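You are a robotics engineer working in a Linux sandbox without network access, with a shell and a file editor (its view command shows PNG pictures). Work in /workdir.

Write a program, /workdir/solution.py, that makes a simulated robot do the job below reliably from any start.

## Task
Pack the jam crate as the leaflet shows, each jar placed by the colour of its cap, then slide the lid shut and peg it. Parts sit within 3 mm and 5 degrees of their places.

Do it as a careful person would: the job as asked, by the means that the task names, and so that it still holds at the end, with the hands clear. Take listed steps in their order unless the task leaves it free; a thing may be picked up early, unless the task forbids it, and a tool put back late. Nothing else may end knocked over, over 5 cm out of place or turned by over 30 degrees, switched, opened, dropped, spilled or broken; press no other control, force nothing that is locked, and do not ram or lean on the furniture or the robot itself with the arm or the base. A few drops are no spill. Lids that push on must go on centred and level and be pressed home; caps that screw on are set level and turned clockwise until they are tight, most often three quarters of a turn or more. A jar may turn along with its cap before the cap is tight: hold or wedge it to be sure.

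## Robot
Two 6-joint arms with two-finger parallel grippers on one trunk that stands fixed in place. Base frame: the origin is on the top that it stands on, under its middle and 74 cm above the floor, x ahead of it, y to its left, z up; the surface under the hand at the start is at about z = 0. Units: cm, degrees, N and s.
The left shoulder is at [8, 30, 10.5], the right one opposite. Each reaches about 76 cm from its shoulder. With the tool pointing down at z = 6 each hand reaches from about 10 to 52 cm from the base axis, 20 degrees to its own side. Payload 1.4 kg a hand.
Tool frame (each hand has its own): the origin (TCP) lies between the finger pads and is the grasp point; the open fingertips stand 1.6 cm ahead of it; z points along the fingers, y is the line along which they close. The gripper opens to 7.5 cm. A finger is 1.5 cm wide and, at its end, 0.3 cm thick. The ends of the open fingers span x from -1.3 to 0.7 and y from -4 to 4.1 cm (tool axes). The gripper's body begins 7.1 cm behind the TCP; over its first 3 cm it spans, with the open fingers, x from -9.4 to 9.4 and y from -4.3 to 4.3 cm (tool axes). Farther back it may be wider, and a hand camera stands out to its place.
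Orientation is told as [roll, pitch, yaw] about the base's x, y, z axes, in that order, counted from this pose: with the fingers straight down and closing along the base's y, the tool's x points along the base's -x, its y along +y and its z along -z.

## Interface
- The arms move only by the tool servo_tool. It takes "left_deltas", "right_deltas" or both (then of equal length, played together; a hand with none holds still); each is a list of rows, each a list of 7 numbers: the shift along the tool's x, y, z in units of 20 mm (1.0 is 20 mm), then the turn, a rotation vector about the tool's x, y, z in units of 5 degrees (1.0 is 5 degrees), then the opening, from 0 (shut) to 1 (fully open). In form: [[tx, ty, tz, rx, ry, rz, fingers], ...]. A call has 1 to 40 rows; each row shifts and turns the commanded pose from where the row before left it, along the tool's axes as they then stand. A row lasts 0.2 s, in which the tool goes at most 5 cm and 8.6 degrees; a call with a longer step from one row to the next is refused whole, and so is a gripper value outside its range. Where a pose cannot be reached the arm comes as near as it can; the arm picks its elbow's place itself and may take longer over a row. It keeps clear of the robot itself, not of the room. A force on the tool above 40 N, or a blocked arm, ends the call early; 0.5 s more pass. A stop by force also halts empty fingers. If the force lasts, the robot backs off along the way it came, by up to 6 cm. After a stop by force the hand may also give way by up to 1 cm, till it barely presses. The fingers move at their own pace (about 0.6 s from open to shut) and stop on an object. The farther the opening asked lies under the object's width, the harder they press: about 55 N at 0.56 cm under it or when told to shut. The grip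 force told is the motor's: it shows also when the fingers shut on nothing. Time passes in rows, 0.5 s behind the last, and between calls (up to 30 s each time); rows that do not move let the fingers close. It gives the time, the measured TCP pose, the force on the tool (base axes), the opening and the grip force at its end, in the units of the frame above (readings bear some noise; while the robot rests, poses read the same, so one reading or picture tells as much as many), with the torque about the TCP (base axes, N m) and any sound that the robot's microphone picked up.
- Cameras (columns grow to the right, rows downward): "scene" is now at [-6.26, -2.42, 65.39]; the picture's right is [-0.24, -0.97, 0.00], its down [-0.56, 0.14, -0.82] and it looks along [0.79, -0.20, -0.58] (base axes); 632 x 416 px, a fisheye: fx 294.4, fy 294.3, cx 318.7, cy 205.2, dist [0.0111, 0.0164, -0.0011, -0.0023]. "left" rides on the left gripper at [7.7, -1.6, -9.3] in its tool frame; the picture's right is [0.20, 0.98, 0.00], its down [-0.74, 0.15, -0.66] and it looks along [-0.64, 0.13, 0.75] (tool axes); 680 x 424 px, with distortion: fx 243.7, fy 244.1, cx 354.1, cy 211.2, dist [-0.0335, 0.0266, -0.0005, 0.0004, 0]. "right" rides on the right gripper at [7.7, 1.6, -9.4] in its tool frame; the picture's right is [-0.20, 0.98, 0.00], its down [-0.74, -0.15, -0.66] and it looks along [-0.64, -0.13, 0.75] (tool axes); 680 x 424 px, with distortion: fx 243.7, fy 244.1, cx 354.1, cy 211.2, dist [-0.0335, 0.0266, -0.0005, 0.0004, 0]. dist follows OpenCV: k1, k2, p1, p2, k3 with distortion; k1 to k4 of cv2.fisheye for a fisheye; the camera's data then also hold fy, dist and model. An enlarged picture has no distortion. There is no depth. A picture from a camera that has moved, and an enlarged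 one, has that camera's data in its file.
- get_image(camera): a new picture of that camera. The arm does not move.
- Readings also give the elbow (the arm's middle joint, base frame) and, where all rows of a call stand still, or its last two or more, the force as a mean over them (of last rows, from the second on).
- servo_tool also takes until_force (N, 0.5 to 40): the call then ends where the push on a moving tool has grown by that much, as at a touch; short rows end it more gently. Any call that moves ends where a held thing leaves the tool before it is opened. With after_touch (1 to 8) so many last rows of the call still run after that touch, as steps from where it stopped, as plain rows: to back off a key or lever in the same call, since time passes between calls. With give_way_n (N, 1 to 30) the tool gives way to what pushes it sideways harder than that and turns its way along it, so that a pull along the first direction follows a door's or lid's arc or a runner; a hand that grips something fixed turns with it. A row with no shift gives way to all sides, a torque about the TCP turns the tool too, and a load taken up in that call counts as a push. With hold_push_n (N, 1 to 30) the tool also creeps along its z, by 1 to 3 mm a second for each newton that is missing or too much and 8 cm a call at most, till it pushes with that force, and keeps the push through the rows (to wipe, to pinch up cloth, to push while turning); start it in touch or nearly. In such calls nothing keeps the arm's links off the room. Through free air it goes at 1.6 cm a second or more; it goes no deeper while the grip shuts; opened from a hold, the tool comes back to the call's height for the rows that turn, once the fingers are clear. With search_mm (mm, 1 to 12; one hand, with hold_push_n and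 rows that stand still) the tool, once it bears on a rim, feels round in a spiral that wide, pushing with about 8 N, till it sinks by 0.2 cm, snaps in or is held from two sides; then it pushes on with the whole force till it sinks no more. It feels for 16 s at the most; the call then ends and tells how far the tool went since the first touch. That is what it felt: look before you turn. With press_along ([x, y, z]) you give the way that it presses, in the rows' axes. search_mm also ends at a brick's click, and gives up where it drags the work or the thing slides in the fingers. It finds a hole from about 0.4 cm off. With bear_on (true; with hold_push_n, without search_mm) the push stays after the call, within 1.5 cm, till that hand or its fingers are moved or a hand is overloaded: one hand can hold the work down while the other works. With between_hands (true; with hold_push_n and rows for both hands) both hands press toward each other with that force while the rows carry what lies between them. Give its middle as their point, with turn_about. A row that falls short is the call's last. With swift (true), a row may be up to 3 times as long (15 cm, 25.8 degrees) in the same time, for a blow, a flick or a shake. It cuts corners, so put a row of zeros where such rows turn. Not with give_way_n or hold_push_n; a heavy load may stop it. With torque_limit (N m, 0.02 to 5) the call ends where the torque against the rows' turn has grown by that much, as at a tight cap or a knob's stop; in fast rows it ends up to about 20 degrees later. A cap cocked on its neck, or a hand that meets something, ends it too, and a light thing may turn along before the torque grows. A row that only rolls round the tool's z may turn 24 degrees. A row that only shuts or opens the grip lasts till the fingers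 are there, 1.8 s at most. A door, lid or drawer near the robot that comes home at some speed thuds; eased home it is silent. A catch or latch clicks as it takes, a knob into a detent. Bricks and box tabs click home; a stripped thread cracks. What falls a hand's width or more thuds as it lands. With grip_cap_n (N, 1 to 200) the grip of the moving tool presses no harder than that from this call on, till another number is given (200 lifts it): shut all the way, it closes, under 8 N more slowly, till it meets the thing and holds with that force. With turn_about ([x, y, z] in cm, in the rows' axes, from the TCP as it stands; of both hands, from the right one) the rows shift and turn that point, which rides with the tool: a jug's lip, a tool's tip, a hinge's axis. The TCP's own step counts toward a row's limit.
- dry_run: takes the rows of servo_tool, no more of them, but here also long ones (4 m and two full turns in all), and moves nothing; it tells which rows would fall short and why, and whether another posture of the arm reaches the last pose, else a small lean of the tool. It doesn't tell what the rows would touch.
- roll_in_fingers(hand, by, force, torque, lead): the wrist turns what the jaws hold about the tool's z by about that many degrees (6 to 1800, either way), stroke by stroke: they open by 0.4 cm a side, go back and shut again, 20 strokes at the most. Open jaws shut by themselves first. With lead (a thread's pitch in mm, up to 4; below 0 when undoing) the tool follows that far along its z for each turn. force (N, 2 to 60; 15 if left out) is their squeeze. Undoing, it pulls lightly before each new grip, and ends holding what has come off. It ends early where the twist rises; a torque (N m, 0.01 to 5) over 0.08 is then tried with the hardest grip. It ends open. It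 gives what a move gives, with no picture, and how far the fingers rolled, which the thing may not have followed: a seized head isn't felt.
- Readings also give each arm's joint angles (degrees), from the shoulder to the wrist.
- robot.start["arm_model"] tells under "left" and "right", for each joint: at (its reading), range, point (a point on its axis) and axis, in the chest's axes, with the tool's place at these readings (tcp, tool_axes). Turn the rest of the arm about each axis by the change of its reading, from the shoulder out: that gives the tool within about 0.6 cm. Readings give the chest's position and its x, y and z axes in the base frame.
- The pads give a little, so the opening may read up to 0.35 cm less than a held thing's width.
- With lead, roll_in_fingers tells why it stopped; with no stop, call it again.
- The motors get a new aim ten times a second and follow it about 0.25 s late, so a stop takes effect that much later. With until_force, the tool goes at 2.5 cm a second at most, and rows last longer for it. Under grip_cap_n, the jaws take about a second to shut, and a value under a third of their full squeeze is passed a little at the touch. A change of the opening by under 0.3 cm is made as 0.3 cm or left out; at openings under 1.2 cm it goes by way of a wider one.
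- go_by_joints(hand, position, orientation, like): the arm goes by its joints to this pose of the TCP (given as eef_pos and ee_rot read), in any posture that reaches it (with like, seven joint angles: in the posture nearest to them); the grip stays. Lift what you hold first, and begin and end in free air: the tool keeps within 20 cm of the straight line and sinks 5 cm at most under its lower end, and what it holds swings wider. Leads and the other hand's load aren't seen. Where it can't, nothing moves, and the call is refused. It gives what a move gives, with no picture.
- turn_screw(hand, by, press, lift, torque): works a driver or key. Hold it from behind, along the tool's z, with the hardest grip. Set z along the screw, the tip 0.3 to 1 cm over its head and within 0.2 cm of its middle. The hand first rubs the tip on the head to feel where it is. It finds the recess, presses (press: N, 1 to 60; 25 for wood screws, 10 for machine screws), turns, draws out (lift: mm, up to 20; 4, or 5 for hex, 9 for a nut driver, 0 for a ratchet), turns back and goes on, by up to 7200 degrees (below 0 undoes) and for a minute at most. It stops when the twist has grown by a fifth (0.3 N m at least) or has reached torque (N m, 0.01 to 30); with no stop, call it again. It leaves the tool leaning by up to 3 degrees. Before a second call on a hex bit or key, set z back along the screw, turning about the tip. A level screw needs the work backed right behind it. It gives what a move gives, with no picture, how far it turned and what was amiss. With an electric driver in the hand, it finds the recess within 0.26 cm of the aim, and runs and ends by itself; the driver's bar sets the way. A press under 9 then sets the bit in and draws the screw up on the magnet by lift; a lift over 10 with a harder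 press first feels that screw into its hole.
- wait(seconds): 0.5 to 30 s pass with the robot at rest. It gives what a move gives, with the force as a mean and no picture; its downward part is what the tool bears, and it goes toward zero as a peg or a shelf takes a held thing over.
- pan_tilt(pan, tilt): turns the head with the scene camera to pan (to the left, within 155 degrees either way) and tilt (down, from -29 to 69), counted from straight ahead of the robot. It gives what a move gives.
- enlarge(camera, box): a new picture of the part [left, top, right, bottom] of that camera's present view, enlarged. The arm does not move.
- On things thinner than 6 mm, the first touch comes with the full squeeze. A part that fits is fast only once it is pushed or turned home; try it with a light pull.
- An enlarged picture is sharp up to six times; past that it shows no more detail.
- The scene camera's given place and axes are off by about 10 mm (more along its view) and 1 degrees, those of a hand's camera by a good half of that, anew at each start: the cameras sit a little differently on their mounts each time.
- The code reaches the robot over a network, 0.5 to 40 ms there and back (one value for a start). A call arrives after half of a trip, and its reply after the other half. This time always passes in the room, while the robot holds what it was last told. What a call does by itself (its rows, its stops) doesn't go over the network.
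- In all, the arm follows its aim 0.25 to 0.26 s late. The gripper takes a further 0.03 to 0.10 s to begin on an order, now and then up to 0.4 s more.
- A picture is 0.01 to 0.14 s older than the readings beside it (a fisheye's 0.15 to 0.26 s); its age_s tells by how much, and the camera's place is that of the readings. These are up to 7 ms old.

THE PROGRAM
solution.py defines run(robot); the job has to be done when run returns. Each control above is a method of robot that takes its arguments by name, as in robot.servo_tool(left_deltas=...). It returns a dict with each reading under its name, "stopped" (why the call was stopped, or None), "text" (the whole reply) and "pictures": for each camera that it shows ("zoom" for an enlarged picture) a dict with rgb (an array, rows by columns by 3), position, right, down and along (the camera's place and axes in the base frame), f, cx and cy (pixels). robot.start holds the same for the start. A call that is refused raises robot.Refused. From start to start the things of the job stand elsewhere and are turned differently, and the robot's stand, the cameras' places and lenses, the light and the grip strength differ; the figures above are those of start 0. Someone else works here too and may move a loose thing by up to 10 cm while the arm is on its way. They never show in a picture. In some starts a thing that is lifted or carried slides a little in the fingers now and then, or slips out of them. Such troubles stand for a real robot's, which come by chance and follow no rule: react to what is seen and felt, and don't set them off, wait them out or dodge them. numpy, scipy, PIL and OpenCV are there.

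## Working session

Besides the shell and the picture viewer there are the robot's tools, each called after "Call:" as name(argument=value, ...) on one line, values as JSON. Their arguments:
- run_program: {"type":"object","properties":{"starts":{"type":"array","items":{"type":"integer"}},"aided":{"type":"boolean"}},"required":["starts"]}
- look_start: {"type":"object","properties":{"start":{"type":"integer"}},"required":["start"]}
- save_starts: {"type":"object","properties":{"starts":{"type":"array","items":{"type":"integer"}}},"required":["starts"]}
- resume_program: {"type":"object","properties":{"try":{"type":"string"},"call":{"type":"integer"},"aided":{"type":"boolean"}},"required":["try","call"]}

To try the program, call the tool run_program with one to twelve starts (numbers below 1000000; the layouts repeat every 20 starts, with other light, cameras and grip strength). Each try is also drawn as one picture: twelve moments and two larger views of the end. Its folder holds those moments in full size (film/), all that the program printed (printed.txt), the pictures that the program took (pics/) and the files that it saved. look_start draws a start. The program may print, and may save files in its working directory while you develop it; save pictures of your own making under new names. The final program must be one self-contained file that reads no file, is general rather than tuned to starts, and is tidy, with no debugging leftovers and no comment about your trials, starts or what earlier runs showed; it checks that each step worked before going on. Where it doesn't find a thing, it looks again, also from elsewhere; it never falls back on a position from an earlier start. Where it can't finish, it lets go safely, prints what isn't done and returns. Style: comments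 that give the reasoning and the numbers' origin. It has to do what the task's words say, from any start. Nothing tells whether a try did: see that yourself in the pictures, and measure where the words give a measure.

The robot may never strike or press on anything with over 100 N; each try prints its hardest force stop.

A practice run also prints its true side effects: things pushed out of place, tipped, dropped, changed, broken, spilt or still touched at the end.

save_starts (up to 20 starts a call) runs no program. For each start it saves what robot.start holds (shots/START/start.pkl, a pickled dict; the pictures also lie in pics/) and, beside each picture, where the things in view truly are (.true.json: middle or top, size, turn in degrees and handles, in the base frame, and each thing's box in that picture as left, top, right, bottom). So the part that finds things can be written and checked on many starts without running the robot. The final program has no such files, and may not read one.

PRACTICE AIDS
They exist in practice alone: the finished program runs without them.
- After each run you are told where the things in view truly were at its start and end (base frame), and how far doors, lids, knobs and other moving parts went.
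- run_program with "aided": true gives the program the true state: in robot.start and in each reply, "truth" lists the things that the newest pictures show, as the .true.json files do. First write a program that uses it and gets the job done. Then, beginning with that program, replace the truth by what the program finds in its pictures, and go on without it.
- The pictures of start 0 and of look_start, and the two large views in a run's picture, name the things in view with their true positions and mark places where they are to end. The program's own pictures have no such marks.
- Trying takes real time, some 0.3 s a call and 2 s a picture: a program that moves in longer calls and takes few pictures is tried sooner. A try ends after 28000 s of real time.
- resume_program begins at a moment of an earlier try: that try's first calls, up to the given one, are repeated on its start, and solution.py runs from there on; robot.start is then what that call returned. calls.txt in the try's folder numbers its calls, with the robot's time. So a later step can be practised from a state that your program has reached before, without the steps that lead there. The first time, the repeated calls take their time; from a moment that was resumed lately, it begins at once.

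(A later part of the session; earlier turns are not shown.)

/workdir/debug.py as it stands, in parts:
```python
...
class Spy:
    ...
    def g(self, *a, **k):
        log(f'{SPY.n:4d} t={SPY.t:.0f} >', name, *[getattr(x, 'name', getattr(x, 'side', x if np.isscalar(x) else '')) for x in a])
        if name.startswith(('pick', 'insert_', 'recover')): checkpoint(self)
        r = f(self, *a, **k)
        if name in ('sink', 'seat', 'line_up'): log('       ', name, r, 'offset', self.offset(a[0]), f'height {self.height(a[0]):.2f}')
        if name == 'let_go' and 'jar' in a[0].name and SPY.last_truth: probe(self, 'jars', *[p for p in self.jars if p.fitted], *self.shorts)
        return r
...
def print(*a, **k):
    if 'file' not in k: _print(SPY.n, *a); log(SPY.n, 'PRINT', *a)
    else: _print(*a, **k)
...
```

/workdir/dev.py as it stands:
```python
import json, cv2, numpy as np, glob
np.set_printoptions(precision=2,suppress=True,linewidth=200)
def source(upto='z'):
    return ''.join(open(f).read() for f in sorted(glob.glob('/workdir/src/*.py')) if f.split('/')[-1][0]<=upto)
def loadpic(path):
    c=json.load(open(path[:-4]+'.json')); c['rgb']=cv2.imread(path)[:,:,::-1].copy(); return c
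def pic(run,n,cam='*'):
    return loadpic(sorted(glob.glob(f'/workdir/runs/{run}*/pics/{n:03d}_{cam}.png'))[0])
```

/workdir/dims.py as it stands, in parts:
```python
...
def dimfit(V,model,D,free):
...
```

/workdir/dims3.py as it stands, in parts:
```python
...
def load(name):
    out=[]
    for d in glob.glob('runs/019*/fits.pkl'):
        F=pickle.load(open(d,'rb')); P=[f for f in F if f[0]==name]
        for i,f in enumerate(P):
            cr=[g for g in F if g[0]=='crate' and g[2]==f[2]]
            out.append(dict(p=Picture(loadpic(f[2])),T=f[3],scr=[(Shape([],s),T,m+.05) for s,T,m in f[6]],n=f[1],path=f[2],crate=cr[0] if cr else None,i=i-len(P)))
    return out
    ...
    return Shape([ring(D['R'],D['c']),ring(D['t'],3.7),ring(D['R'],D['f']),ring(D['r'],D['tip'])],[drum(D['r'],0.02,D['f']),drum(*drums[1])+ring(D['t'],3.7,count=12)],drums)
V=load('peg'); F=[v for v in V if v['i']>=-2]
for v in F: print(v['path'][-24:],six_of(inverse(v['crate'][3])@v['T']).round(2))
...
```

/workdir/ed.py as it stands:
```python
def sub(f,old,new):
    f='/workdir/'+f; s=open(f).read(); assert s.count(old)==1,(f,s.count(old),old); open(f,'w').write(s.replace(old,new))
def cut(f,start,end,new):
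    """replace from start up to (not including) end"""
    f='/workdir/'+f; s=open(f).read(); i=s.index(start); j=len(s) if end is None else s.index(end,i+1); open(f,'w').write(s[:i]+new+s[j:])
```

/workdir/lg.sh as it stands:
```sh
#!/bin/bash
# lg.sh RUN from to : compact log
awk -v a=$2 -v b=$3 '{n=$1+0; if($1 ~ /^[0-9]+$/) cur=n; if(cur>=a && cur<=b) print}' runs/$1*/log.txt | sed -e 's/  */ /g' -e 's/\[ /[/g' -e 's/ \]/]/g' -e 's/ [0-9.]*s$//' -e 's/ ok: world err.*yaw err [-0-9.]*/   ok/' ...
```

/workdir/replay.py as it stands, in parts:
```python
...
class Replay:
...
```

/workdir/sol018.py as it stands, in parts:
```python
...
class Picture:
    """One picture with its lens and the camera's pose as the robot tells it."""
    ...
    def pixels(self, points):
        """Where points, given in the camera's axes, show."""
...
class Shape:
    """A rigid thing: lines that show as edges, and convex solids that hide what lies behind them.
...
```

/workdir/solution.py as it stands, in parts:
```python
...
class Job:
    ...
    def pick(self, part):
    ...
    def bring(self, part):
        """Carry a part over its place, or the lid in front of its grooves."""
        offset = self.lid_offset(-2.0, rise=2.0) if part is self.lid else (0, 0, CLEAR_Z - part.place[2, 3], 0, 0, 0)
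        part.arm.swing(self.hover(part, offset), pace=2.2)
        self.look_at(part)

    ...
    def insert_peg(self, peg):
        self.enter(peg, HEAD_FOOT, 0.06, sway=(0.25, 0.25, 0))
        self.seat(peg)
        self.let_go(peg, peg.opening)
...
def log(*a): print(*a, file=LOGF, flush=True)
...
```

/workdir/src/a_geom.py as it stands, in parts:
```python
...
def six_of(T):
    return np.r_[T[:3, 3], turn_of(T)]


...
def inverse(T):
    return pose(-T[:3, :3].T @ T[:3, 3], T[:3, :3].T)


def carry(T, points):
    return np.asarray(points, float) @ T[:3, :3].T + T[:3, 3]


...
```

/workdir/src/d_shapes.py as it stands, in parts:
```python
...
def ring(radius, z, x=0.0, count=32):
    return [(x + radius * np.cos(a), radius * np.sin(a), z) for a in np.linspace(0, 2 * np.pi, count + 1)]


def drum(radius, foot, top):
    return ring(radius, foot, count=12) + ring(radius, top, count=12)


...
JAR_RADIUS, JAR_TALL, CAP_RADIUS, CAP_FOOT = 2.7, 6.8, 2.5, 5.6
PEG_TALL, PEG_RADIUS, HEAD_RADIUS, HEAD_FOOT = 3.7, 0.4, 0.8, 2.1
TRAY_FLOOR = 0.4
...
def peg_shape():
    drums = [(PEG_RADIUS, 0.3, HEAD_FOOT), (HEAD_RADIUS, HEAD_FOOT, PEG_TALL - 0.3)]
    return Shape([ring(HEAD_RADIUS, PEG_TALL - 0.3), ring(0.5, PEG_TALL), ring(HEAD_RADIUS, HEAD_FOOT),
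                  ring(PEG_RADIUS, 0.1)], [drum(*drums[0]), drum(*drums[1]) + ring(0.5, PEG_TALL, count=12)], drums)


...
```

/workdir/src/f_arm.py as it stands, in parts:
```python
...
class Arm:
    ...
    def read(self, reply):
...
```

View /workdir/start0/pics/000_scene.png

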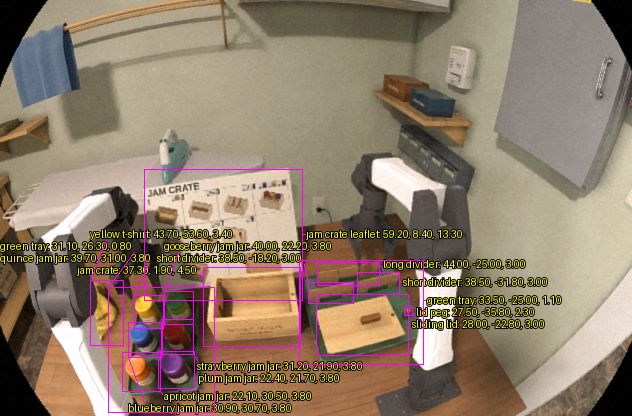

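```bash
cd /workdir && python3 - <<'E'
from ed import *
sub('dims3.py',"F=[v for v in V if v['i']>=-2]","F=[v for v in V if v['i']>=-2 and v['crate'] is not None and abs(six_of(inverse(v['crate'][3])@v['T'])[2]-6.35)<.4]")
E
timeout 500 python3 dims3.py; cat rp.py replay.py
```

```text
"""rp(run, n): replay a try with its own program until the n-th call's picture; returns globals, job, robot, (thing,camera,picture) of the fit there"""
import os,sys
from replay import *
class Stop(BaseException): pass
def rp(run,n,name=None,patch=None):
    d='/workdir/runs/'+run; G={}; os.makedirs('/tmp/rp',exist_ok=True); os.chdir('/tmp/rp'); exec(open(d+'/solution.py').read(),G)
    r=Replay(d); f0=G['Job'].fit; got=[]
    def fit(s,thing,camera,picture,**k):
        if r.n>=n and (name is None or thing.name==name) and not got: got.append((thing,camera,picture)); raise Stop
        return f0(s,thing,camera,picture,**k)
    G['Job'].fit=fit
    try: G['run'](r)
    except Stop: pass
    G['Job'].fit=f0
    return G,G['JOB'][0],r,got[0]
def draw(G,j,thing,camera,picture,poses,scale=2):
    import cv2
    im=cv2.resize(picture.rgb[:,:,::-1].copy(),None,fx=scale,fy=scale,interpolation=cv2.INTER_CUBIC)
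    for T,c in zip(poses,[(255,255,0),(255,0,255),(0,255,0)]):
        P,_,_=thing.shape.samples(picture,T,4,j.screens(camera,thing))
        for u in (picture.pixels(G['carry'](T,P))+.5)*scale-.5: cv2.circle(im,(int(round(u[0])),int(round(u[1]))),1,c,-1)
    return im
"""Replay a recorded try with the very same program; dumps accepted fits. usage: replay.py SOLUTION RUNDIR"""
import sys,pickle,glob,os,numpy as np
from dev import loadpic
class Refused(Exception): pass
class Replay:
    Refused=Refused
    def __init__(s,d,at=0):
        s.start=pickle.load(open(d+'/start.pkl','rb')); s.R=pickle.load(open(d+'/replies.pkl','rb')); s.n=at
        P=[p for p in sorted(glob.glob(d+'/pics/*.png')) if '/000_' not in p]; s.P=dict(zip([i for i,(n,_) in enumerate(s.R) if n in('get_image','enlarge')],P))
    def __getattr__(s,name):
        def call(**kw):
            if s.n>=len(s.R): raise EOFError
            n,r=s.R[s.n]; assert n==name,(s.n,n,name); r=dict(r)
            if s.n in s.P: s.path=s.P[s.n]; r['pictures']={s.path.split('_')[-1][:-4]:loadpic(s.path)}
            s.n+=1; return r
        return call
if __name__=='__main__':
    d=os.path.abspath(sys.argv[2]); src=open(sys.argv[1]).read(); src=src[:src.index('# ---- development aids')]
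    G={}; exec(src,G); r=Replay(d); out=[]; F=G['Fit']; i0,a0=F.__init__,F.accept
    def ini(s,thing,camera,picture,screens,*a,**k): i0(s,thing,camera,picture,screens,*a,**k); s.scr=screens; picture.path=getattr(picture,'path',r.__dict__.get('path'))  ; s.path=picture.path
    def acc(s): a0(s); out.append((s.thing.name,r.n,s.path,s.pose,s.share,s.count,[(sh.solids,T,m) for sh,T,m in s.scr]))
    F.__init__,F.accept=ini,acc
    try: G['run'](r)
    except (EOFError,AssertionError) as e: print('ended',r.n,len(r.R),repr(e))
    pickle.dump(out,open(d+'/fits.pkl','wb')); print(d,len(out),r.n)Traceback (most recent call last):
  File "/workdir/dims3.py", line 27, in <module>
    cs=[cost({**D,k:x},F,poses) for x in g]; D[k]=g[np.argmin(cs)]; print(k,D[k].round(2),np.round(cs,3))
        ~~~~^^^^^^^^^^^^^^^^^^^
  File "/workdir/dims3.py", line 23, in cost
    return c/len(V)
           ~^~~~~~~
ZeroDivisionError: division by zero
```

```bash
cd /workdir && cat > /tmp/q.py <<'E'
import sys; sys.path.insert(0,'/workdir')
exec(open('/workdir/dims3.py').read().split("V=load")[0])
V=load('peg')
for v in V: print(v['path'][-30:],v['n'],v['i'], None if v['crate'] is None else six_of(inverse(v['crate'][3])@v['T']).round(2))
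E
python3 /tmp/q.py; cat dims.py
```

```text
/019_start23/pics/011_zoom.png 10 -1 None
/019_start20/pics/011_zoom.png 10 -1 None
/019_start36/pics/011_zoom.png 10 -1 None
/019_start39/pics/011_zoom.png 10 -1 None
/019_start38/pics/011_zoom.png 10 -1 None
/019_start31/pics/011_zoom.png 10 -1 None
import pickle,glob,sys
from dev import *
exec(source('g'))
def load(name,every=1):
    out=[]
    for d in glob.glob('runs/018*/fits.pkl'):
        F=pickle.load(open(d,'rb'))
        for f in [f for f in F if name in f[0]][::every]:
            cr=[g for g in F if g[0]=='crate' and g[2]==f[2]]
            out.append(dict(p=Picture(loadpic(f[2])),T=f[3],scr=[(Shape([],s),T,m+.1) for s,T,m in f[6]],n=f[1],path=f[2],crate=cr[0] if cr else None))
    return out
def dimfit(V,model,D,free):
    n=len(free)
    for reach in (4,3,2,2):
        S=model(D); dS=[model({**D,k:D[k]+1e-3}) for k in free]; H=np.eye(n)*1/.3**2; b=np.zeros(n); keep=[]; rs=[]
        for v in V:
            p,T=v['p'],v['T']; eye=inverse(T)[:3,3]
            P,Dr,num=S.samples(p,T,4,v['scr'])
            if len(P)<20: continue
            all0=np.vstack([S.dots,S.flanks(eye)]); idx=np.array([np.argmin(((all0[:,:3]-q)**2).sum(1)) for q in P])
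            u,nr=outline(p,T,P,Dr); off,st=crossings(p,u,nr,reach)
            like=np.minimum(st/.05,1.5)*np.exp(-.5*(off/(.5*reach))**2); bb=like.argmax(1); r=np.arange(len(bb)); y=off[r,bb]; w=np.minimum(like[r,bb],1)/np.sqrt(1+np.bincount(num)[num]/4)
            J=[]
            for s in dS:
                a1=np.vstack([s.dots,s.flanks(eye)]); Q=np.array([ (lambda c:c[np.argmin(((c[:,:3]-q)**2).sum(1))])(a1[a1[:,6]==k]) for q,k in zip(P,num)])
                dq=Q[:,:3]-P; dq-=Dr*(dq*Dr).sum(1)[:,None]
                J.append(((p.pixels(carry(T,P+dq))-u)*nr).sum(1)/1e-3)
            J=np.array(J).T; J[np.abs(J)>200]=0
            K=np.stack([((p.pixels(carry(T@nudge(1e-3*e),P))-u)*nr).sum(1)/1e-3 for e in np.eye(6)],1)
            A=K.T@(K*w[:,None])+np.eye(6)*.5; Ai=np.linalg.inv(A); B=K.T@(J*w[:,None]); c=K.T@(w*y)
            H+=J.T@(J*w[:,None])-B.T@Ai@B; b+=J.T@(w*y)-B.T@Ai@c; keep.append((v,Ai,B,c)); rs.append((w*y*y).sum()/w.sum())
        x=np.linalg.solve(H,b)
        for i,k in enumerate(free): D[k]+=x[i]
        for v,Ai,B,c in keep: v['T']=v['T']@nudge(Ai@(c-B@x))
        print({k:round(float(D[k]),3) for k in free},'rms',np.sqrt(np.mean(rs)).round(3))
    print('sd',np.sqrt(np.diag(np.linalg.inv(H))).round(3)); return D
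def lid(D):
    X,Y,t=D['X'],D['Y'],D['t']
    def edge(z): return [(X,Y,z),(D['nl']-X,Y,z),(-X,Y-D['nw'],z),(-X,D['nw']-Y,z),(D['nl']-X,-Y,z),(X,-Y,z)]
    Hd=(D['h0'],D['h1'],-D['hy'],D['hy'],t,D['hz'])
    return Shape(sides(edge(0))+sides(edge(t))+block_edges(*Hd)+[ring(D['r'],t,D['hx'])],[edge(0)+edge(t),block(*Hd)])
if __name__=='__main__':
    V=load('lid'); print(len(V))
    D=dimfit(V,lid,dict(X=9.75,Y=6.4,t=.5,nl=.8,nw=.4,h0=.25,h1=5.25,hy=.78,hz=2.3,r=.45,hx=9.05),'Y t nl nw h0 h1 hy hz r hx'.split())
    for v in V:
        if v['crate'] is not None and v['crate'][5]>100 and '018_start9' in v['path']: print(v['n'],v['path'][-9:],six_of(inverse(v['crate'][3])@v['T']))
```

```bash
cd /workdir && ls -la runs/019_start20/ | grep -v 'ov_\|ck_'; timeout 500 python3 replay.py runs/019_start20/solution.py runs/019_start20
```

```text
total 126840
drwxr-xr-x  4 agent agent    4096 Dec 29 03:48 .
drwxr-xr-x 42 agent agent    4096 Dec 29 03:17 ..
-rw-r--r--  1 agent agent    9368 Jan  1  1970 calls.txt
drwxr-xr-x  2 agent agent    4096 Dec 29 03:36 film
-rw-r--r--  1 agent agent 1589057 Jan  1  1970 film.png
-rw-r--r--  1 agent agent 1138313 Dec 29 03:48 fits.pkl
-rw-r--r--  1 agent agent   60874 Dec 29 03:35 lags.pkl
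-rw-r--r--  1 agent agent   81535 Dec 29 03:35 log.txt
drwxr-xr-x  2 agent agent   12288 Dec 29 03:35 pics
-rw-r--r--  1 agent agent       0 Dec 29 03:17 printed.txt
-rw-r--r--  1 agent agent 1540238 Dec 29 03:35 replies.pkl
-rw-r--r--  1 agent agent   86291 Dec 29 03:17 solution.py
-rw-r--r--  1 agent agent 2526033 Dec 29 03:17 start.pkl
ended 166 428 AssertionError((166, 'enlarge', 'servo_tool'))
/workdir/runs/019_start20 99 166
```

```bash
cd /workdir && cat > rck.py <<'E'
"""replay from a checkpoint with the try's own program; collects accepted fits"""
from replay import *
def rck(d,n,stmt,src=None):
    d=os.path.abspath(d); G={}; os.makedirs('/tmp/rp',exist_ok=True); cwd=os.getcwd(); os.chdir('/tmp/rp')
    exec(open(src or d+'/solution.py').read(),G); r=Replay(d,n); S=G['Spy'](r); G['SPY']=S; out=[]; F=G['Fit']; a0=F.accept
    def acc(s): a0(s); out.append((s.thing.name,r.n,r.path,s.pose,s.share,s.count,[(sh.solids,T,m) for sh,T,m in s._screens]))
    r.path=None; F.accept=acc; j=G['restore'](S,d,n); out.clear()
    try: exec(stmt,G,dict(j=j))
    except (EOFError,AssertionError,G['Trouble']) as e: pass
    os.chdir(cwd); return out,G,j
E
cat > /tmp/q.py <<'E'
import sys; sys.path.insert(0,'/workdir')
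from rck import *
import re
allf=[]
for d in sorted(glob.glob('/workdir/runs/019*')):
    L=open(d+'/log.txt').read()
    n=int(re.findall(r'(\d+) t=\d+ > pick peg',L)[0])
    out,G,j=rck(d,n,'j.pick(j.peg); j.bring(j.peg); j.insert_peg(j.peg)')
    print(d,n,len(out),out[-1][1] if out else None); allf+=out
pickle.dump(allf,open('/tmp/pegfits.pkl','wb'))
E
timeout 560 python3 /tmp/q.py
```

```text
/workdir/runs/019_start20 399 12 426
/workdir/runs/019_start23 385 12 415
/workdir/runs/019_start24 392 12 421
/workdir/runs/019_start31 397 12 425
/workdir/runs/019_start32 428 12 455
/workdir/runs/019_start33 412 10 428
/workdir/runs/019_start34 450 12 477
/workdir/runs/019_start35 405 12 428
/workdir/runs/019_start36 403 12 428
/workdir/runs/019_start37 409 12 434
/workdir/runs/019_start38 388 12 412
/workdir/runs/019_start39 395 12 424
```

```bash
cd /workdir && cat > dims3.py <<'E'
import dims
from dims import *
F=pickle.load(open('/tmp/pegfits.pkl','rb'))
V=[]
for f in F:
    if f[0]=='peg':
        cr=[g for g in F if g[0]=='crate' and g[2]==f[2]]
        V.append(dict(p=Picture(loadpic(f[2])),T=f[3],scr=[(Shape([],s),T,m+.05) for s,T,m in f[6]],n=f[1],path=f[2],crate=cr[0] if cr else None))
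def peg(D):
    drums=[(D['r'],.1,D['f']),(D['R'],D['f'],D['c'])]
    return Shape([ring(D['R'],D['c']),ring(D['t'],3.7),ring(D['R'],D['f']),ring(D['r'],D['tip'])],[drum(D['r'],0.02,D['f']),drum(*drums[1])+ring(D['t'],3.7,count=12)],drums)
for v in V[:14]: print(v['path'][-30:],v['n'],v['T'][:3,3].round(1), None if v['crate'] is None else six_of(inverse(v['crate'][3])@v['T']).round(2))
import cv2
tiles=[]
for v in V[:14]:
    u=v['p'].pixels(carry(v['T'],(0,0,1.9))).astype(int); im=np.pad(v['p'].rgb[:,:,::-1],((50,50),(50,50),(0,0)))[u[1]:u[1]+100,u[0]:u[0]+100]
    im=cv2.resize(im,None,fx=2.6,fy=2.6,interpolation=cv2.INTER_CUBIC); tiles.append(im)
cv2.imwrite('m.png',np.vstack([np.hstack(tiles[:7]),np.hstack(tiles[7:14])]))
dimfit(V,peg,dict(r=.4,R=.8,f=1.95,c=3.4,t=.5,tip=0.05),['r','f','c','t','tip'])
E
timeout 500 python3 dims3.py
```

```text
019_start20/pics/443_right.png 401 [ -0.8 -10.3  18.6] None
019_start20/pics/445_right.png 403 [-0.6 -5.6 15.6] None
019_start20/pics/447_right.png 405 [-0.4 -3.2 13.9] None
019_start20/pics/451_right.png 409 [-0.5 -3.  13.8] None
019_start20/pics/453_right.png 411 [-0.5 -3.  13.9] [ 9.65  0.08 10.09 -0.12  0.44  0.11]
019_start20/pics/456_right.png 414 [-0.5 -3.  13.8] [ 9.83 -0.09  8.65 -0.23  0.17 -0.07]
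019_start20/pics/468_right.png 426 [-0.8 -7.8 17.2] [ 9.76  0.02  6.21 -0.02 -0.16  0.  ]
019_start23/pics/427_right.png 387 [ -1.1 -10.1  19.8] None
019_start23/pics/429_right.png 389 [-0.6 -5.4 16.7] None
019_start23/pics/432_right.png 392 [-0.7 -2.9 15.1] None
019_start23/pics/437_right.png 396 [-0.7 -2.9 15.1] None
019_start23/pics/439_right.png 398 [-0.7 -2.9 15.2] [ 9.65 -0.15 10.24  0.01  0.42 -0.15]
019_start23/pics/442_right.png 401 [-0.7 -2.9 15.1] [ 9.88 -0.29  8.56 -0.43 -0.65 -0.01]
019_start23/pics/456_right.png 415 [-1.1 -7.5 18.4] [ 9.71  0.04  6.23  0.01 -0.17  0.  ]
{'r': 0.389, 'f': 1.947, 'c': 3.365, 't': 0.514, 'tip': -0.065} rms 0.811
{'r': 0.391, 'f': 1.933, 'c': 3.353, 't': 0.517, 'tip': -0.103} rms 0.528
{'r': 0.393, 'f': 1.931, 'c': 3.357, 't': 0.516, 'tip': -0.094} rms 0.414
{'r': 0.393, 'f': 1.929, 'c': 3.356, 't': 0.516, 'tip': -0.098} rms 0.403
sd [0.01 0.01 0.01 0.01 0.03]
```

View /workdir/m.png

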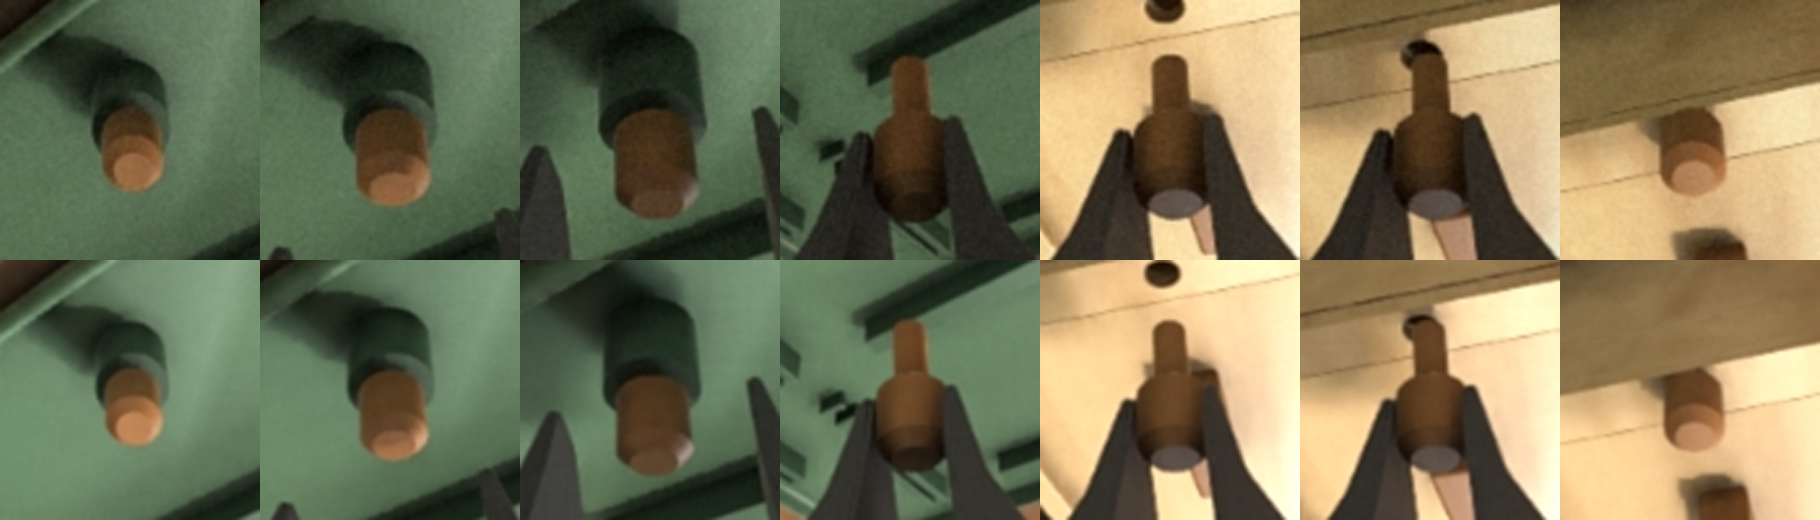

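```bash
cd /workdir && python3 - <<'E'
from ed import *
sub('src/d_shapes.py',"3.7, 0.4, 0.8, 2.1","3.7, 0.4, 0.8, 1.95")
sub('src/d_shapes.py',"""    drums = [(PEG_RADIUS, 0.3, HEAD_FOOT), (HEAD_RADIUS, HEAD_FOOT, PEG_TALL - 0.3)]
    return Shape([ring(HEAD_RADIUS, PEG_TALL - 0.3), ring(0.5, PEG_TALL), ring(HEAD_RADIUS, HEAD_FOOT),
                  ring(PEG_RADIUS, 0.1)], [drum(*drums[0]), drum(*drums[1]) + ring(0.5, PEG_TALL, count=12)], drums)""",
"""    shaft, head = (PEG_RADIUS, 0, HEAD_FOOT), (HEAD_RADIUS, HEAD_FOOT, PEG_TALL - 0.33)
    return Shape([ring(HEAD_RADIUS, head[2]), ring(0.5, PEG_TALL), ring(HEAD_RADIUS, HEAD_FOOT), ring(PEG_RADIUS, 0)],
                 [drum(*shaft), drum(*head) + ring(0.5, PEG_TALL, count=12)], [shaft, head])""")
E
grep -n 'STOPPED' runs/01[789]*/log.txt | cut -c1-200; ./lg.sh 018_start6 205 225 | head -40; grep -h MOVED runs/01[89]*/log.txt | sed -e 's/  */ /g' | head -40
```

```text
runs/018_start0/log.txt:144:54 STOPPED stopped in row 24 (right hand): the held thing left the tool; the commanded pose is now the measured one
runs/018_start6/log.txt:397:165 STOPPED stopped in row 4 (left hand): the held thing left the tool; the commanded pose is now the measured one
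 205 go left [25.16 -2.52 8.66] miss [0.04 0. -0.26] [0.28 0.16 0.02] F [0.7 0.5 -3.8] gap 4.86
 206 go left [25.16 -2.52 8.66] miss [0.1 0.06 -0.23] [0.28 0.16 0.12] F [1.5 -4.1 -2.2] gap 4.86
 207 go left [25.16 -2.52 8.66] miss [0. 0.02 -0.24] [0.46 0.2 -0.1] F [0.6 0.5 -3.5] gap 4.86
 line_up None offset [-0.08 -0.02 0.46 -0.2 0.46 -0.1] height 0.48
 207 t=306 > seat purple jar 0.13
 208 go left [25.16 -2.52 7.81] miss [0.02 -0.01 0.21] [0.21 0.05 -0.02] F [4.3 -6.4 1.4] gap 4.86
 seat None offset [-0.1 0.04 -0.02 -0.18 0.27 0.03] height -0.01
 209 t=308 > let_go purple jar 5.35
 211 go left [25.21 -2.32 10.46] miss [0.06 -0.01 -0.03] [0.24 0.18 0.02] F [-0.8 1. -3.] gap 5.36
 212 go left [25.27 -2.32 16.] miss [-0.04 -0. -0.06] [0.05 0.05 -0.06] F [-3.1 5.3 -3.4] gap 5.36
 213 fit crate share 0.98 n 368 odd 3.5 shift [0.29 -0.05 -0.02 -0.08 -0.06 -0.18]
 213 fit purple jar share 0.90 n 110 odd 3.2 shift [-0.02 0.2 0.06 -0.23 0.44 0.01]
   ok in crate [5.9 3.08 4.01] true [5.85 3. 4.] yaw -102.0 tilt 0
214 PROBE jars crate [23.5, 3.3] -91.0 | red [0.05 -0.06] | pur [-0.25 -0.05] | sho [0.05 0.05] yaw -1.0 | sho [0.05 -0.15] yaw 1.0
 214 t=312 > pick yellow jar
 216 fit green jar share 0.79 n 140 odd 7.1 shift [0.32 -0.19 -0.05 -0.3 -0.03 0.08]
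 216 fit green jar share 0.83 n 143 odd 2.0 shift [0.33 -0.2 -0.11 -0.25 0.12 0.01] LOOSE
   ok in crate [-18.54 18.03 3.85] true [-18.62 17.98 3.8] yaw -83.0 tilt 0
 216 fit blue jar share 0.00 n 0 odd 0.0 shift [0. 0. 0. 0. 0. 0.]
 216 fit orange jar share 0.00 n 0 odd 0.0 shift [0. 0. 0. 0. 0. 0.]
 216 fit yellow jar share 0.90 n 130 odd 2.7 shift [0.09 0.04 -0.04 0.07 -0.28 -0.01]
   ok in crate [-27.33 17.85 3.87] true [-27.42 17.82 3.8] yaw -111.0 tilt 0
 217 go left [40.09 30.56 10.65] miss [0.13 0. -0.01] [-0.05 0.08 -0.07] F [3.9 -0.7 1.5] gap 6.57
 218 fit yellow jar share 0.92 n 148 odd 1.1 shift [0.07 -0. -0.07 0.07 -0.09 0.02]
   ok in crate [-27.33 17.85 3.87] true [-27.42 17.82 3.8] yaw -111.0 tilt 0
 219 go left [40.1 30.56 7.65] miss [0. -0.01 0.08] [0.28 -0.24 0.22] F [2. 0.1 2.9] gap 6.57
 220 fit yellow jar share 0.86 n 142 odd 3.2 shift [0.01 -0.08 -0.11 -0.1 -0.06 0.]
 220 fit yellow jar share 0.85 n 142 odd 1.9 shift [0. -0.08 -0.11 -0.1 -0.05 -0.01] LOOSE
   ok in crate [-27.32 17.85 3.86] true [-27.42 17.82 3.8] yaw -111.0 tilt 0
 222 go left [40.1 30.71 10.32] miss [-0.11 -0.04 0.] [-0.04 0.19 0.] F [4.2 -0.9 -3.] gap 4.91
 223 go left [39.98 30.67 17.53] miss [-0.14 -0.05 0.12] [0.02 -0.25 -0.] F [-4.9 -0.3 -5.7] gap 4.91
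 224 fit yellow jar share 0.88 n 140 odd 0.5 shift [0.02 0.01 -0.05 0. 0.12 0.03]
 224 fit yellow jar share 0.89 n 141 odd 0.9 shift [0.08 0.07 -0.08 0.46 -0.09 0.01] LOOSE
   ok in crate [-27.39 17.6 13.77] true [-27.51 17.42 13.7] yaw -111.0 tilt 0
 224 t=326 > bring yellow jar
24 MOVED crate [ 0.77 -7.05 -0.06 -0.05 -0.1 -2.15]
45 MOVED long divider [-0.51 2.23 -0.08 -0.12 0.05 2. ]
144 MOVED red jar [ 0.18 0.01 0.14 0.03 -3.27 0.01]
152 MOVED red jar [ 1.23 0.04 0.13 -0.03 -10.1 -0.02]
159 MOVED red jar [-1.25 0. 0.09 0.24 10.03 -0.01]
249 MOVED green jar [ 0.19 0.02 -0.48 0.19 -0.97 0. ]
284 MOVED blue jar [ 0.12 0.01 -0.59 0.04 -0.92 0.02]
207 MOVED yellow jar [ 0.18 0.02 -0.41 0.18 -1.97 -0. ]
397 MOVED lid [-0.03 0.39 -0.62 2.76 -1.16 0.03]
131 MOVED red jar [ 0.64 0.05 0.44 -0.06 -7.39 -0.01]
133 MOVED red jar [-0.7 -0.02 -0.31 0.1 7.39 0.01]
229 MOVED yellow jar [-0.03 -0.01 -0.04 0.05 1.02 0.02]
304 MOVED crate [-0.11 0.21 0.07 0.1 0.01 0.37]
373 MOVED crate [ 0.57 -0.23 -0.12 0. -0.05 1.3 ]
17 MOVED crate [ 0.08 0.85 0.02 -0.07 0.07 0.49]
137 MOVED red jar [ 0.39 -0.01 -0.32 0.14 -9.37 0. ]
139 MOVED red jar [-0.35 -0.01 0.37 -0.21 9.11 0.01]
145 MOVED red jar [ 0.81 0.01 -0.49 0.05 -1.94 -0.03]
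288 MOVED blue jar [-0.17 0.02 0.05 0.12 0.67 0.01]
10 MOVED lid [ 0.03 0.1 -0.12 -0.22 -0.25 -0.12]
138 MOVED red jar [ 0.51 0.05 0.48 -0.13 -6.22 0. ]
140 MOVED red jar [-0.59 -0.03 -0.36 -0.13 6.27 -0.01]
146 MOVED red jar [ 0.7 0. -0.36 0.12 -12.15 0.02]
151 MOVED red jar [-0.58 -0.04 0.48 -0.39 11.74 0.04]
255 MOVED crate [-0.05 0.26 0. -0.09 0.06 0.3 ]
328 MOVED orange jar [ 0.29 -0.02 -0.19 -0.04 -1.81 -0.01]
404 MOVED peg [-0.55 0.03 -0.28 -0.09 2.92 0.02]
322 MOVED crate [-0.1 0.23 0.09 0.1 0.08 0.36]
52 MOVED crate [ 2.54 0.92 -0.4 -2.71 -2.55 2.97]
136 MOVED second short divider [ 0.2 0.01 0.01 0.18 -0.45 -0.24]
278 MOVED green jar [ 0.05 -0. -0.33 0.25 -0.97 0.03]
422 MOVED peg [-0.16 0.06 -0.2 0.11 -2.74 -0. ]
458 MOVED peg [ 0.43 -0.01 0.08 -0.08 -7.55 -0.01]
313 MOVED blue jar [-0.25 0.03 -0.38 -0.32 3.17 0.01]
315 MOVED blue jar [-0.24 -0.01 0.09 0.11 0.97 -0.01]
```

```bash
cd /workdir && ./lg.sh 018_start6 156 185 | cut -c1-150; python3 - <<'E'
import pickle
R=pickle.load(open('/workdir/runs/018_start6/replies.pkl','rb'))
print(R[164][1]['text'][:900])
E
grep -h 'MOVED' runs/019*/log.txt | sed -e 's/  */ /g'
```

```text
156 PROBE jars crate [23.5, 3.6] -91.0 | red [0.15 -0.15] | sho [0.05 -0.05] yaw -1.0 | sho [0.15 -0.14] yaw 0.0
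 156 t=240 > pick purple jar
 158 fit yellow jar share 0.80 n 35 odd 4.1 shift [0.17 0.23 0.24 -0.16 -0.48 -0.01]
 158 fit yellow jar share 0.79 n 34 odd 0.7 shift [0.39 0.28 0.12 -0.06 -0.3 0.01] LOOSE
   ok in crate [-26.9 17.74 3.85] true [-27.12 17.83 3.8] yaw -111.0 tilt 0
 158 fit green jar share 0.88 n 53 odd 3.4 shift [0.22 0.08 -0.22 -0.08 0.09 -0.01]
 158 fit green jar share 0.87 n 53 odd 2.6 shift [0.17 0.08 -0.19 -0.13 0.05 -0.02] LOOSE
   ok in crate [-18.16 18.08 3.83] true [-18.32 17.98 3.8] yaw -83.0 tilt 0
 158 fit blue jar share 0.86 n 74 odd 3.7 shift [0.11 0.08 -0.12 -0.25 -0.32 -0.05]
 158 fit blue jar share 0.85 n 74 odd 2.5 shift [0.14 0.1 -0.15 -0.2 -0.3 0.] LOOSE
   ok in crate [-26.87 9.13 3.83] true [-26.96 9.03 3.8] yaw -55.0 tilt 0
 158 fit orange jar share 0.91 n 125 odd 2.5 shift [0.09 0.02 0.02 0.1 0.16 -0.03]
   ok in crate [-26.73 0.32 3.84] true [-26.81 0.23 3.8] yaw -69.0 tilt 0
 158 fit purple jar share 0.92 n 129 odd 4.3 shift [0. -0.1 0.07 -0.2 0.15 0.13]
   ok in crate [-17.97 0.47 3.83] true [-18.01 0.39 3.8] yaw -97.0 tilt 0
 159 go left [22.62 21.37 10.86] miss [-0.03 0.11 0.26] [-0.09 0.01 0.19] F [1.4 -2.7 3.] gap 6.57
 160 fit purple jar share 0.87 n 147 odd 3.4 shift [-0.11 0.06 0.05 -0.27 0.03 -0.03]
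 160 fit purple jar share 0.87 n 146 odd 1.5 shift [-0.11 0.07 0.06 -0.25 0.01 -0.02] LOOSE
   ok in crate [-17.98 0.47 3.83] true [-18.01 0.39 3.8] yaw -97.0 tilt 0
 161 go left [22.61 21.41 7.86] miss [0.02 0.02 -0.01] [0.22 0.21 0.22] F [0.5 0.5 1.8] gap 6.57
 162 fit purple jar share 0.89 n 155 odd 2.8 shift [-0.11 0.05 0.05 -0.19 0.05 -0.03]
 162 fit purple jar share 0.89 n 155 odd 1.2 shift [-0.11 0.05 0.05 -0.19 0.04 -0.03] LOOSE
   ok in crate [-17.99 0.46 3.83] true [-18.01 0.39 3.8] yaw -97.0 tilt 0
 164 go left [22.63 21.39 10.4] miss [0.2 -0.01 -0.14] [-0.12 -0.11 0.16] F [1.6 -0.7 -5.1] gap 4.89
165 STOPPED stopped in row 4 (left hand): the held thing left the tool; the commanded pose is now the measured one
165 PRINT Trouble: the left arm stopped: stopped in row 4 (left hand): the held thing left the tool; the commanded pose is now the measured one
 165 t=258 > recover
 166 t=259 > survey
 174 fit crate share 0.98 n 1021 odd 1.7 shift [0.03 -0.07 0. -0.06 -0.06 -0.27]
 175 fit lid share 0.90 n 478 odd 13.9 shift [-0.07 -0.14 0.34 0.33 0.26 0.3]
   ok in crate [26.24 4.77 2.95] true [26.32 4.96 3.] yaw -90.0 tilt 0
 175 fit peg share 0.88 n 59 odd 0.8 shift [-0.03 -0.02 0.04 -0.32 0.04 0.01]
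 175 fit peg share 0.89 n 59 odd 0.7 shift [-0.03 -0.02 0.05 -0.31 0.04 0.] LOOSE
   ok in crate [39.26 4.59 2.4] true [39.32 4.69 2.3] yaw -90.0 tilt 0
 175 fit jar tray share 0.96 n 110 odd 0.3 shift [-0.05 -0.25 0.02 -0.07 0.21 -1.45]
 175 fit jar tray share 0.61 n 85 odd 25.4 shift [-0.68 -0.05 0.57 -2.58 -2.56 8.]
 175 fit jar tray share 0.96 n 110 odd 6.9 shift [-0.12 2.72 -0.02 -0.13 0.15 2.52]
 175 fit jar tray share 0.68 n 90 odd 16.8 shift [0.17 -0.15 0.02 -2.09 -3.24 2.93]
 176 fit jar tray share 0.89 n 301 odd 0.7 shift [-0.01 0.17 0.18 0.24 -0.21 -1.35]
 176 fit jar tray share 0.93 n 300 odd 0.7 shift [0.02 0.04 0.2 0.01 0.24 -1.4]
 176 fit jar tray share 0.93 n 300 odd 0.7 shift [0.02 0.04 0.2 0.01 0.24 -1.4]
 177 fit purple jar share 0.96 n 142 odd 1.6 shift [0.02 0.1 -0.18 0.08 0. 0.01]
 177 fit purple jar share 0.93 n 42 odd 0.1 shift [0.05 0.06 0.02 0.03 0.01 -0.01]
 177 fit purple jar share 0.93 n 156 odd 1.9 shift [0.24 0.02 -0.17 0.11 0.04 -0.04]
 177 fit purple jar share 0.94 n 119 odd 2.5 shift [0.16 0.31 -0.23 0.01 0.06 0.02]
 177 fit purple jar share 0.94 n 142 odd 4.0 shift [-0.15 -0.03 -0.22 0.04 0.25 0.04]
 177 fit purple jar share 0.98 n 162 odd 2.5 shift [0.52 0.36 -0.19 0.01 0.04 -0.01]
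 177 fit purple jar share 0.96 n 120 odd 26.2 shift [-2.42 -1.73 -0.15 0.02 0.14 0.05]
 177 fit purple jar share 0.61 n 146 odd 0.2 shift [0.02 0.2 0.03 0.02 -0.04 0.03]
 177 fit purple jar share 0.60 n 148 odd 5.3 shift [0.78 0.78 -0.16 -0.13 -0.13 -0.02]
 177 fit purple jar share 0.56 n 121 odd 0.9 shift [0.01 0.12 -0.14 0.01 -0.01 0.03]
 177 fit purple jar share 0.97 n 129 odd 24.3 shift [-2.19 -1.79 -0.16 0.05 0.15 0.07]
 177 fit purple jar share 0.65 n 133 odd 1.0 shift [-0.24 0.09 -0.12 -0.07 -0. 0.04]
 177 fit purple jar share 0.55 n 153 odd 1.2 shift [0.09 0.27 -0.13 0.07 0.03 0.01]
 177 fit purple jar share 0.96 n 144 odd 46.4 shift [1.76 3.66 -0.1 0.11 -0.04 0.25]
 177 fit purple jar share 0.51 n 159 odd 2.7 shift [-0.72 -0.17 -0.07 -0.14 -0.1 0.06]
 177 fit purple jar share 0.49 n 149 odd 4.7 shift [-0.95 -0.8 0.02 0.09 -0.04 0.03]
 177 fit purple jar share 0.98 n 162 odd 2.3 shift [0.52 0.36 -0.19 0.01 0.04 -0.01]
   ok in crate [-18.26 0.95 3.84] true [-18.22 0.98 3.8] yaw -101.0 tilt 0
 177 fit yellow jar share 0.96 n 135 odd 20.3 shift [-2.35 -1.68 -0.19 0.08 0.02 0.05]
   ok in crate [-27.06 17.74 3.87] true [-27.12 17.83 3.8] yaw -111.0 tilt 0
 177 fit green jar share 0.93 n 119 odd 1.8 shift [0.15 0.3 -0.18 0.02 0.01 0.01]
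   ok in crate [-18.3 17.92 3.86] true [-18.32 17.98 3.8] yaw -83.0 tilt 0
 177 fit blue jar share 0.94 n 144 odd 18.6 shift [-2.2 -1.8 -0.13 0.03 0.08 0.05]
   ok in crate [-26.93 8.99 3.86] true [-26.96 9.03 3.8] yaw -55.0 tilt 0
 177 fit orange jar share 0.95 n 163 odd 3.2 shift [-0.15 -0.02 -0.21 0.08 0.12 0.04]
   ok in crate [-26.82 0.24 3.85] true [-26.81 0.23 3.8] yaw -69.0 tilt 0
 177 t=265 > bring_crate
 178 t=272 > pick purple jar
 180 fit yellow jar share 0.82 n 37 odd 2.1 shift [0.19 -0.19 -0.02 -0. -0.12 -0.04]
 180 fit yellow jar share 0.80 n 37 odd 0.7 shift [0.3 -0.16 -0.08 -0.01 -0.04 -0.] LOOSE
   ok in crate [-26.99 17.8 3.87] true [-27.12 17.83 3.8] yaw -111.0 tilt 0
 180 fit green jar share 0.92 n 64 odd 3.1 shift [0.13 -0.03 -0.14 -0.09 0.05 -0.04]
   ok in crate [-18.23 17.97 3.85] true [-18.32 17.98 3.8] yaw -83.0 tilt 0
 180 fit blue jar share 0.82 n 79 odd 1.8 shift [0.06 0.09 -0.05 -0.01 -0.08 -0.11]
 180 fit blue jar share 0.83 n 79 odd 0.6 shift [0.07 0.11 -0.06 0.01 -0.08 -0.01] LOOSE
   ok in crate [-26.91 9.04 3.85] true [-26.96 9.03 3.8] yaw -55.0 tilt 0
 180 fit orange jar share 0.92 n 133 odd 2.4 shift [0.02 0.05 0.04 0.19 0.2 -0.05]
   ok in crate [-26.79 0.28 3.85] true [-26.81 0.23 3.8] yaw -69.0 tilt 0
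 180 fit purple jar share 0.91 n 134 odd 0.6 shift [0.03 -0.02 0.02 -0.07 0.06 0.04]
   ok in crate [-18.21 1. 3.84] true [-18.22 0.98 3.8] yaw -101.0 tilt 0
 181 go left [23.17 21.65 10.86] miss [0.08 -0.01 0.17] [-0.53 -0.83 0.02] F [3.4 1.2 3.1] gap 6.59
 182 fit purple jar share 0.86 n 148 odd 2.4 shift [-0.1 0.1 0.03 -0.04 -0.06 -0.02]
 182 fit purple jar share 0.87 n 148 odd 0.2 shift [-0.1 0.1 0.04 -0.03 -0.05 -0.01] LOOSE
   ok in crate [-18.23 0.99 3.84] true [-18.22 0.98 3.8] yaw -101.0 tilt 0
 183 go left [23.15 21.68 7.86] miss [0.13 -0.03 -0.01] [-0.08 0.38 0.13] F [0.9 -0.1 2.5] gap 6.59
 184 fit purple jar share 0.87 n 157 odd 3.8 shift [-0.04 0.11 0.03 -0.23 -0.02 0.01]
 184 fit purple jar share 0.88 n 157 odd 1.4 shift [-0.04 0.11 0.03 -0.22 -0.02 0.02] LOOSE
   ok in crate [-18.24 0.99 3.84] true [-18.22 0.98 3.8] yaw -101.0 tilt 0
time: 257.6
left_eef_pos: [24.57, 20.35, 15.96]
left_ee_rot: [-4.7, -25.7, 9.2]
left_force: [-0.8, -1.2, 0.6]
left_wrist_torque: [0.0, 0.03, 0.0]
left_finger_gap: 0.0
left_finger_force: 45.6
left_joint angles: [30.1, -27.0, 0.0, 118.0, 65.7, 102.1, 35.8]
left_elbow: [-2.61, 35.01, 33.98]
right_eef_pos: [26.17, -39.33, 17.25]
right_ee_rot: [-1.5, -11.3, 6.4]
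right_force: [-0.6, -1.4, 1.1]
right_wrist_torque: [0.04, 0.02, -0.01]
right_finger_gap: 2.0
right_finger_force: 0.1
right_joint angles: [-22.5, -11.1, 0.0, 102.8, 77.7, 85.9, -28.4]
right_elbow: [3.11, -28.81, 36.41]
left joints allow a turn about the tool's z of: [170.0, -80.0]
chest position: [-0.01, 0.01, 10.51]
chest axes: [[1.0, 0.0, 0.0], [0.0, 1.0, 0.0], [0.0, 0.0, 1.0]]
head pan, tilt: [0.0, 57.9]
stopped in row 4 (left hand): the held thing left the tool; the commanded pose is now the measured one
328 MOVED orange jar [ 0.29 -0.02 -0.19 -0.04 -1.81 -0.01]
404 MOVED peg [-0.55 0.03 -0.28 -0.09 2.92 0.02]
322 MOVED crate [-0.1 0.23 0.09 0.1 0.08 0.36]
52 MOVED crate [ 2.54 0.92 -0.4 -2.71 -2.55 2.97]
136 MOVED second short divider [ 0.2 0.01 0.01 0.18 -0.45 -0.24]
278 MOVED green jar [ 0.05 -0. -0.33 0.25 -0.97 0.03]
422 MOVED peg [-0.16 0.06 -0.2 0.11 -2.74 -0. ]
458 MOVED peg [ 0.43 -0.01 0.08 -0.08 -7.55 -0.01]
313 MOVED blue jar [-0.25 0.03 -0.38 -0.32 3.17 0.01]
315 MOVED blue jar [-0.24 -0.01 0.09 0.11 0.97 -0.01]
```

```bash
cd /workdir && for f in runs/01[89]*/log.txt; do awk -v f=$f '/ > /{st=$4" "$5" "$6; n0=$1} /MOVED/ && !/crate|red jar/ {print f, $1, $3,$4, "during", st, "since", n0}' $f; done
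```

```text
runs/018_start0/log.txt 45 long divider during pick long divider since 43
runs/018_start10/log.txt 249 green jar during bring green jar since 247
runs/018_start10/log.txt 284 blue jar during bring blue jar since 282
runs/018_start4/log.txt 207 yellow jar during pick yellow jar since 197
runs/018_start4/log.txt 397 lid [-0.03 during let_go peg 4.0 since 391
runs/018_start6/log.txt 229 yellow jar during line_up yellow jar since 227
runs/018_start8/log.txt 288 blue jar during line_up blue jar since 286
runs/018_start9/log.txt 10 lid [ during survey   since 0
runs/019_start24/log.txt 328 orange jar during pick orange jar since 318
runs/019_start24/log.txt 404 peg [-0.55 during bring peg  since 402
runs/019_start33/log.txt 136 second short during line_up second short since 134
runs/019_start33/log.txt 278 green jar during bring green jar since 276
runs/019_start33/log.txt 422 peg [-0.16 during pick peg  since 412
runs/019_start33/log.txt 458 peg [ during recover   since 456
runs/019_start36/log.txt 313 blue jar during line_up blue jar since 311
runs/019_start37/log.txt 315 blue jar during line_up blue jar since 313
```

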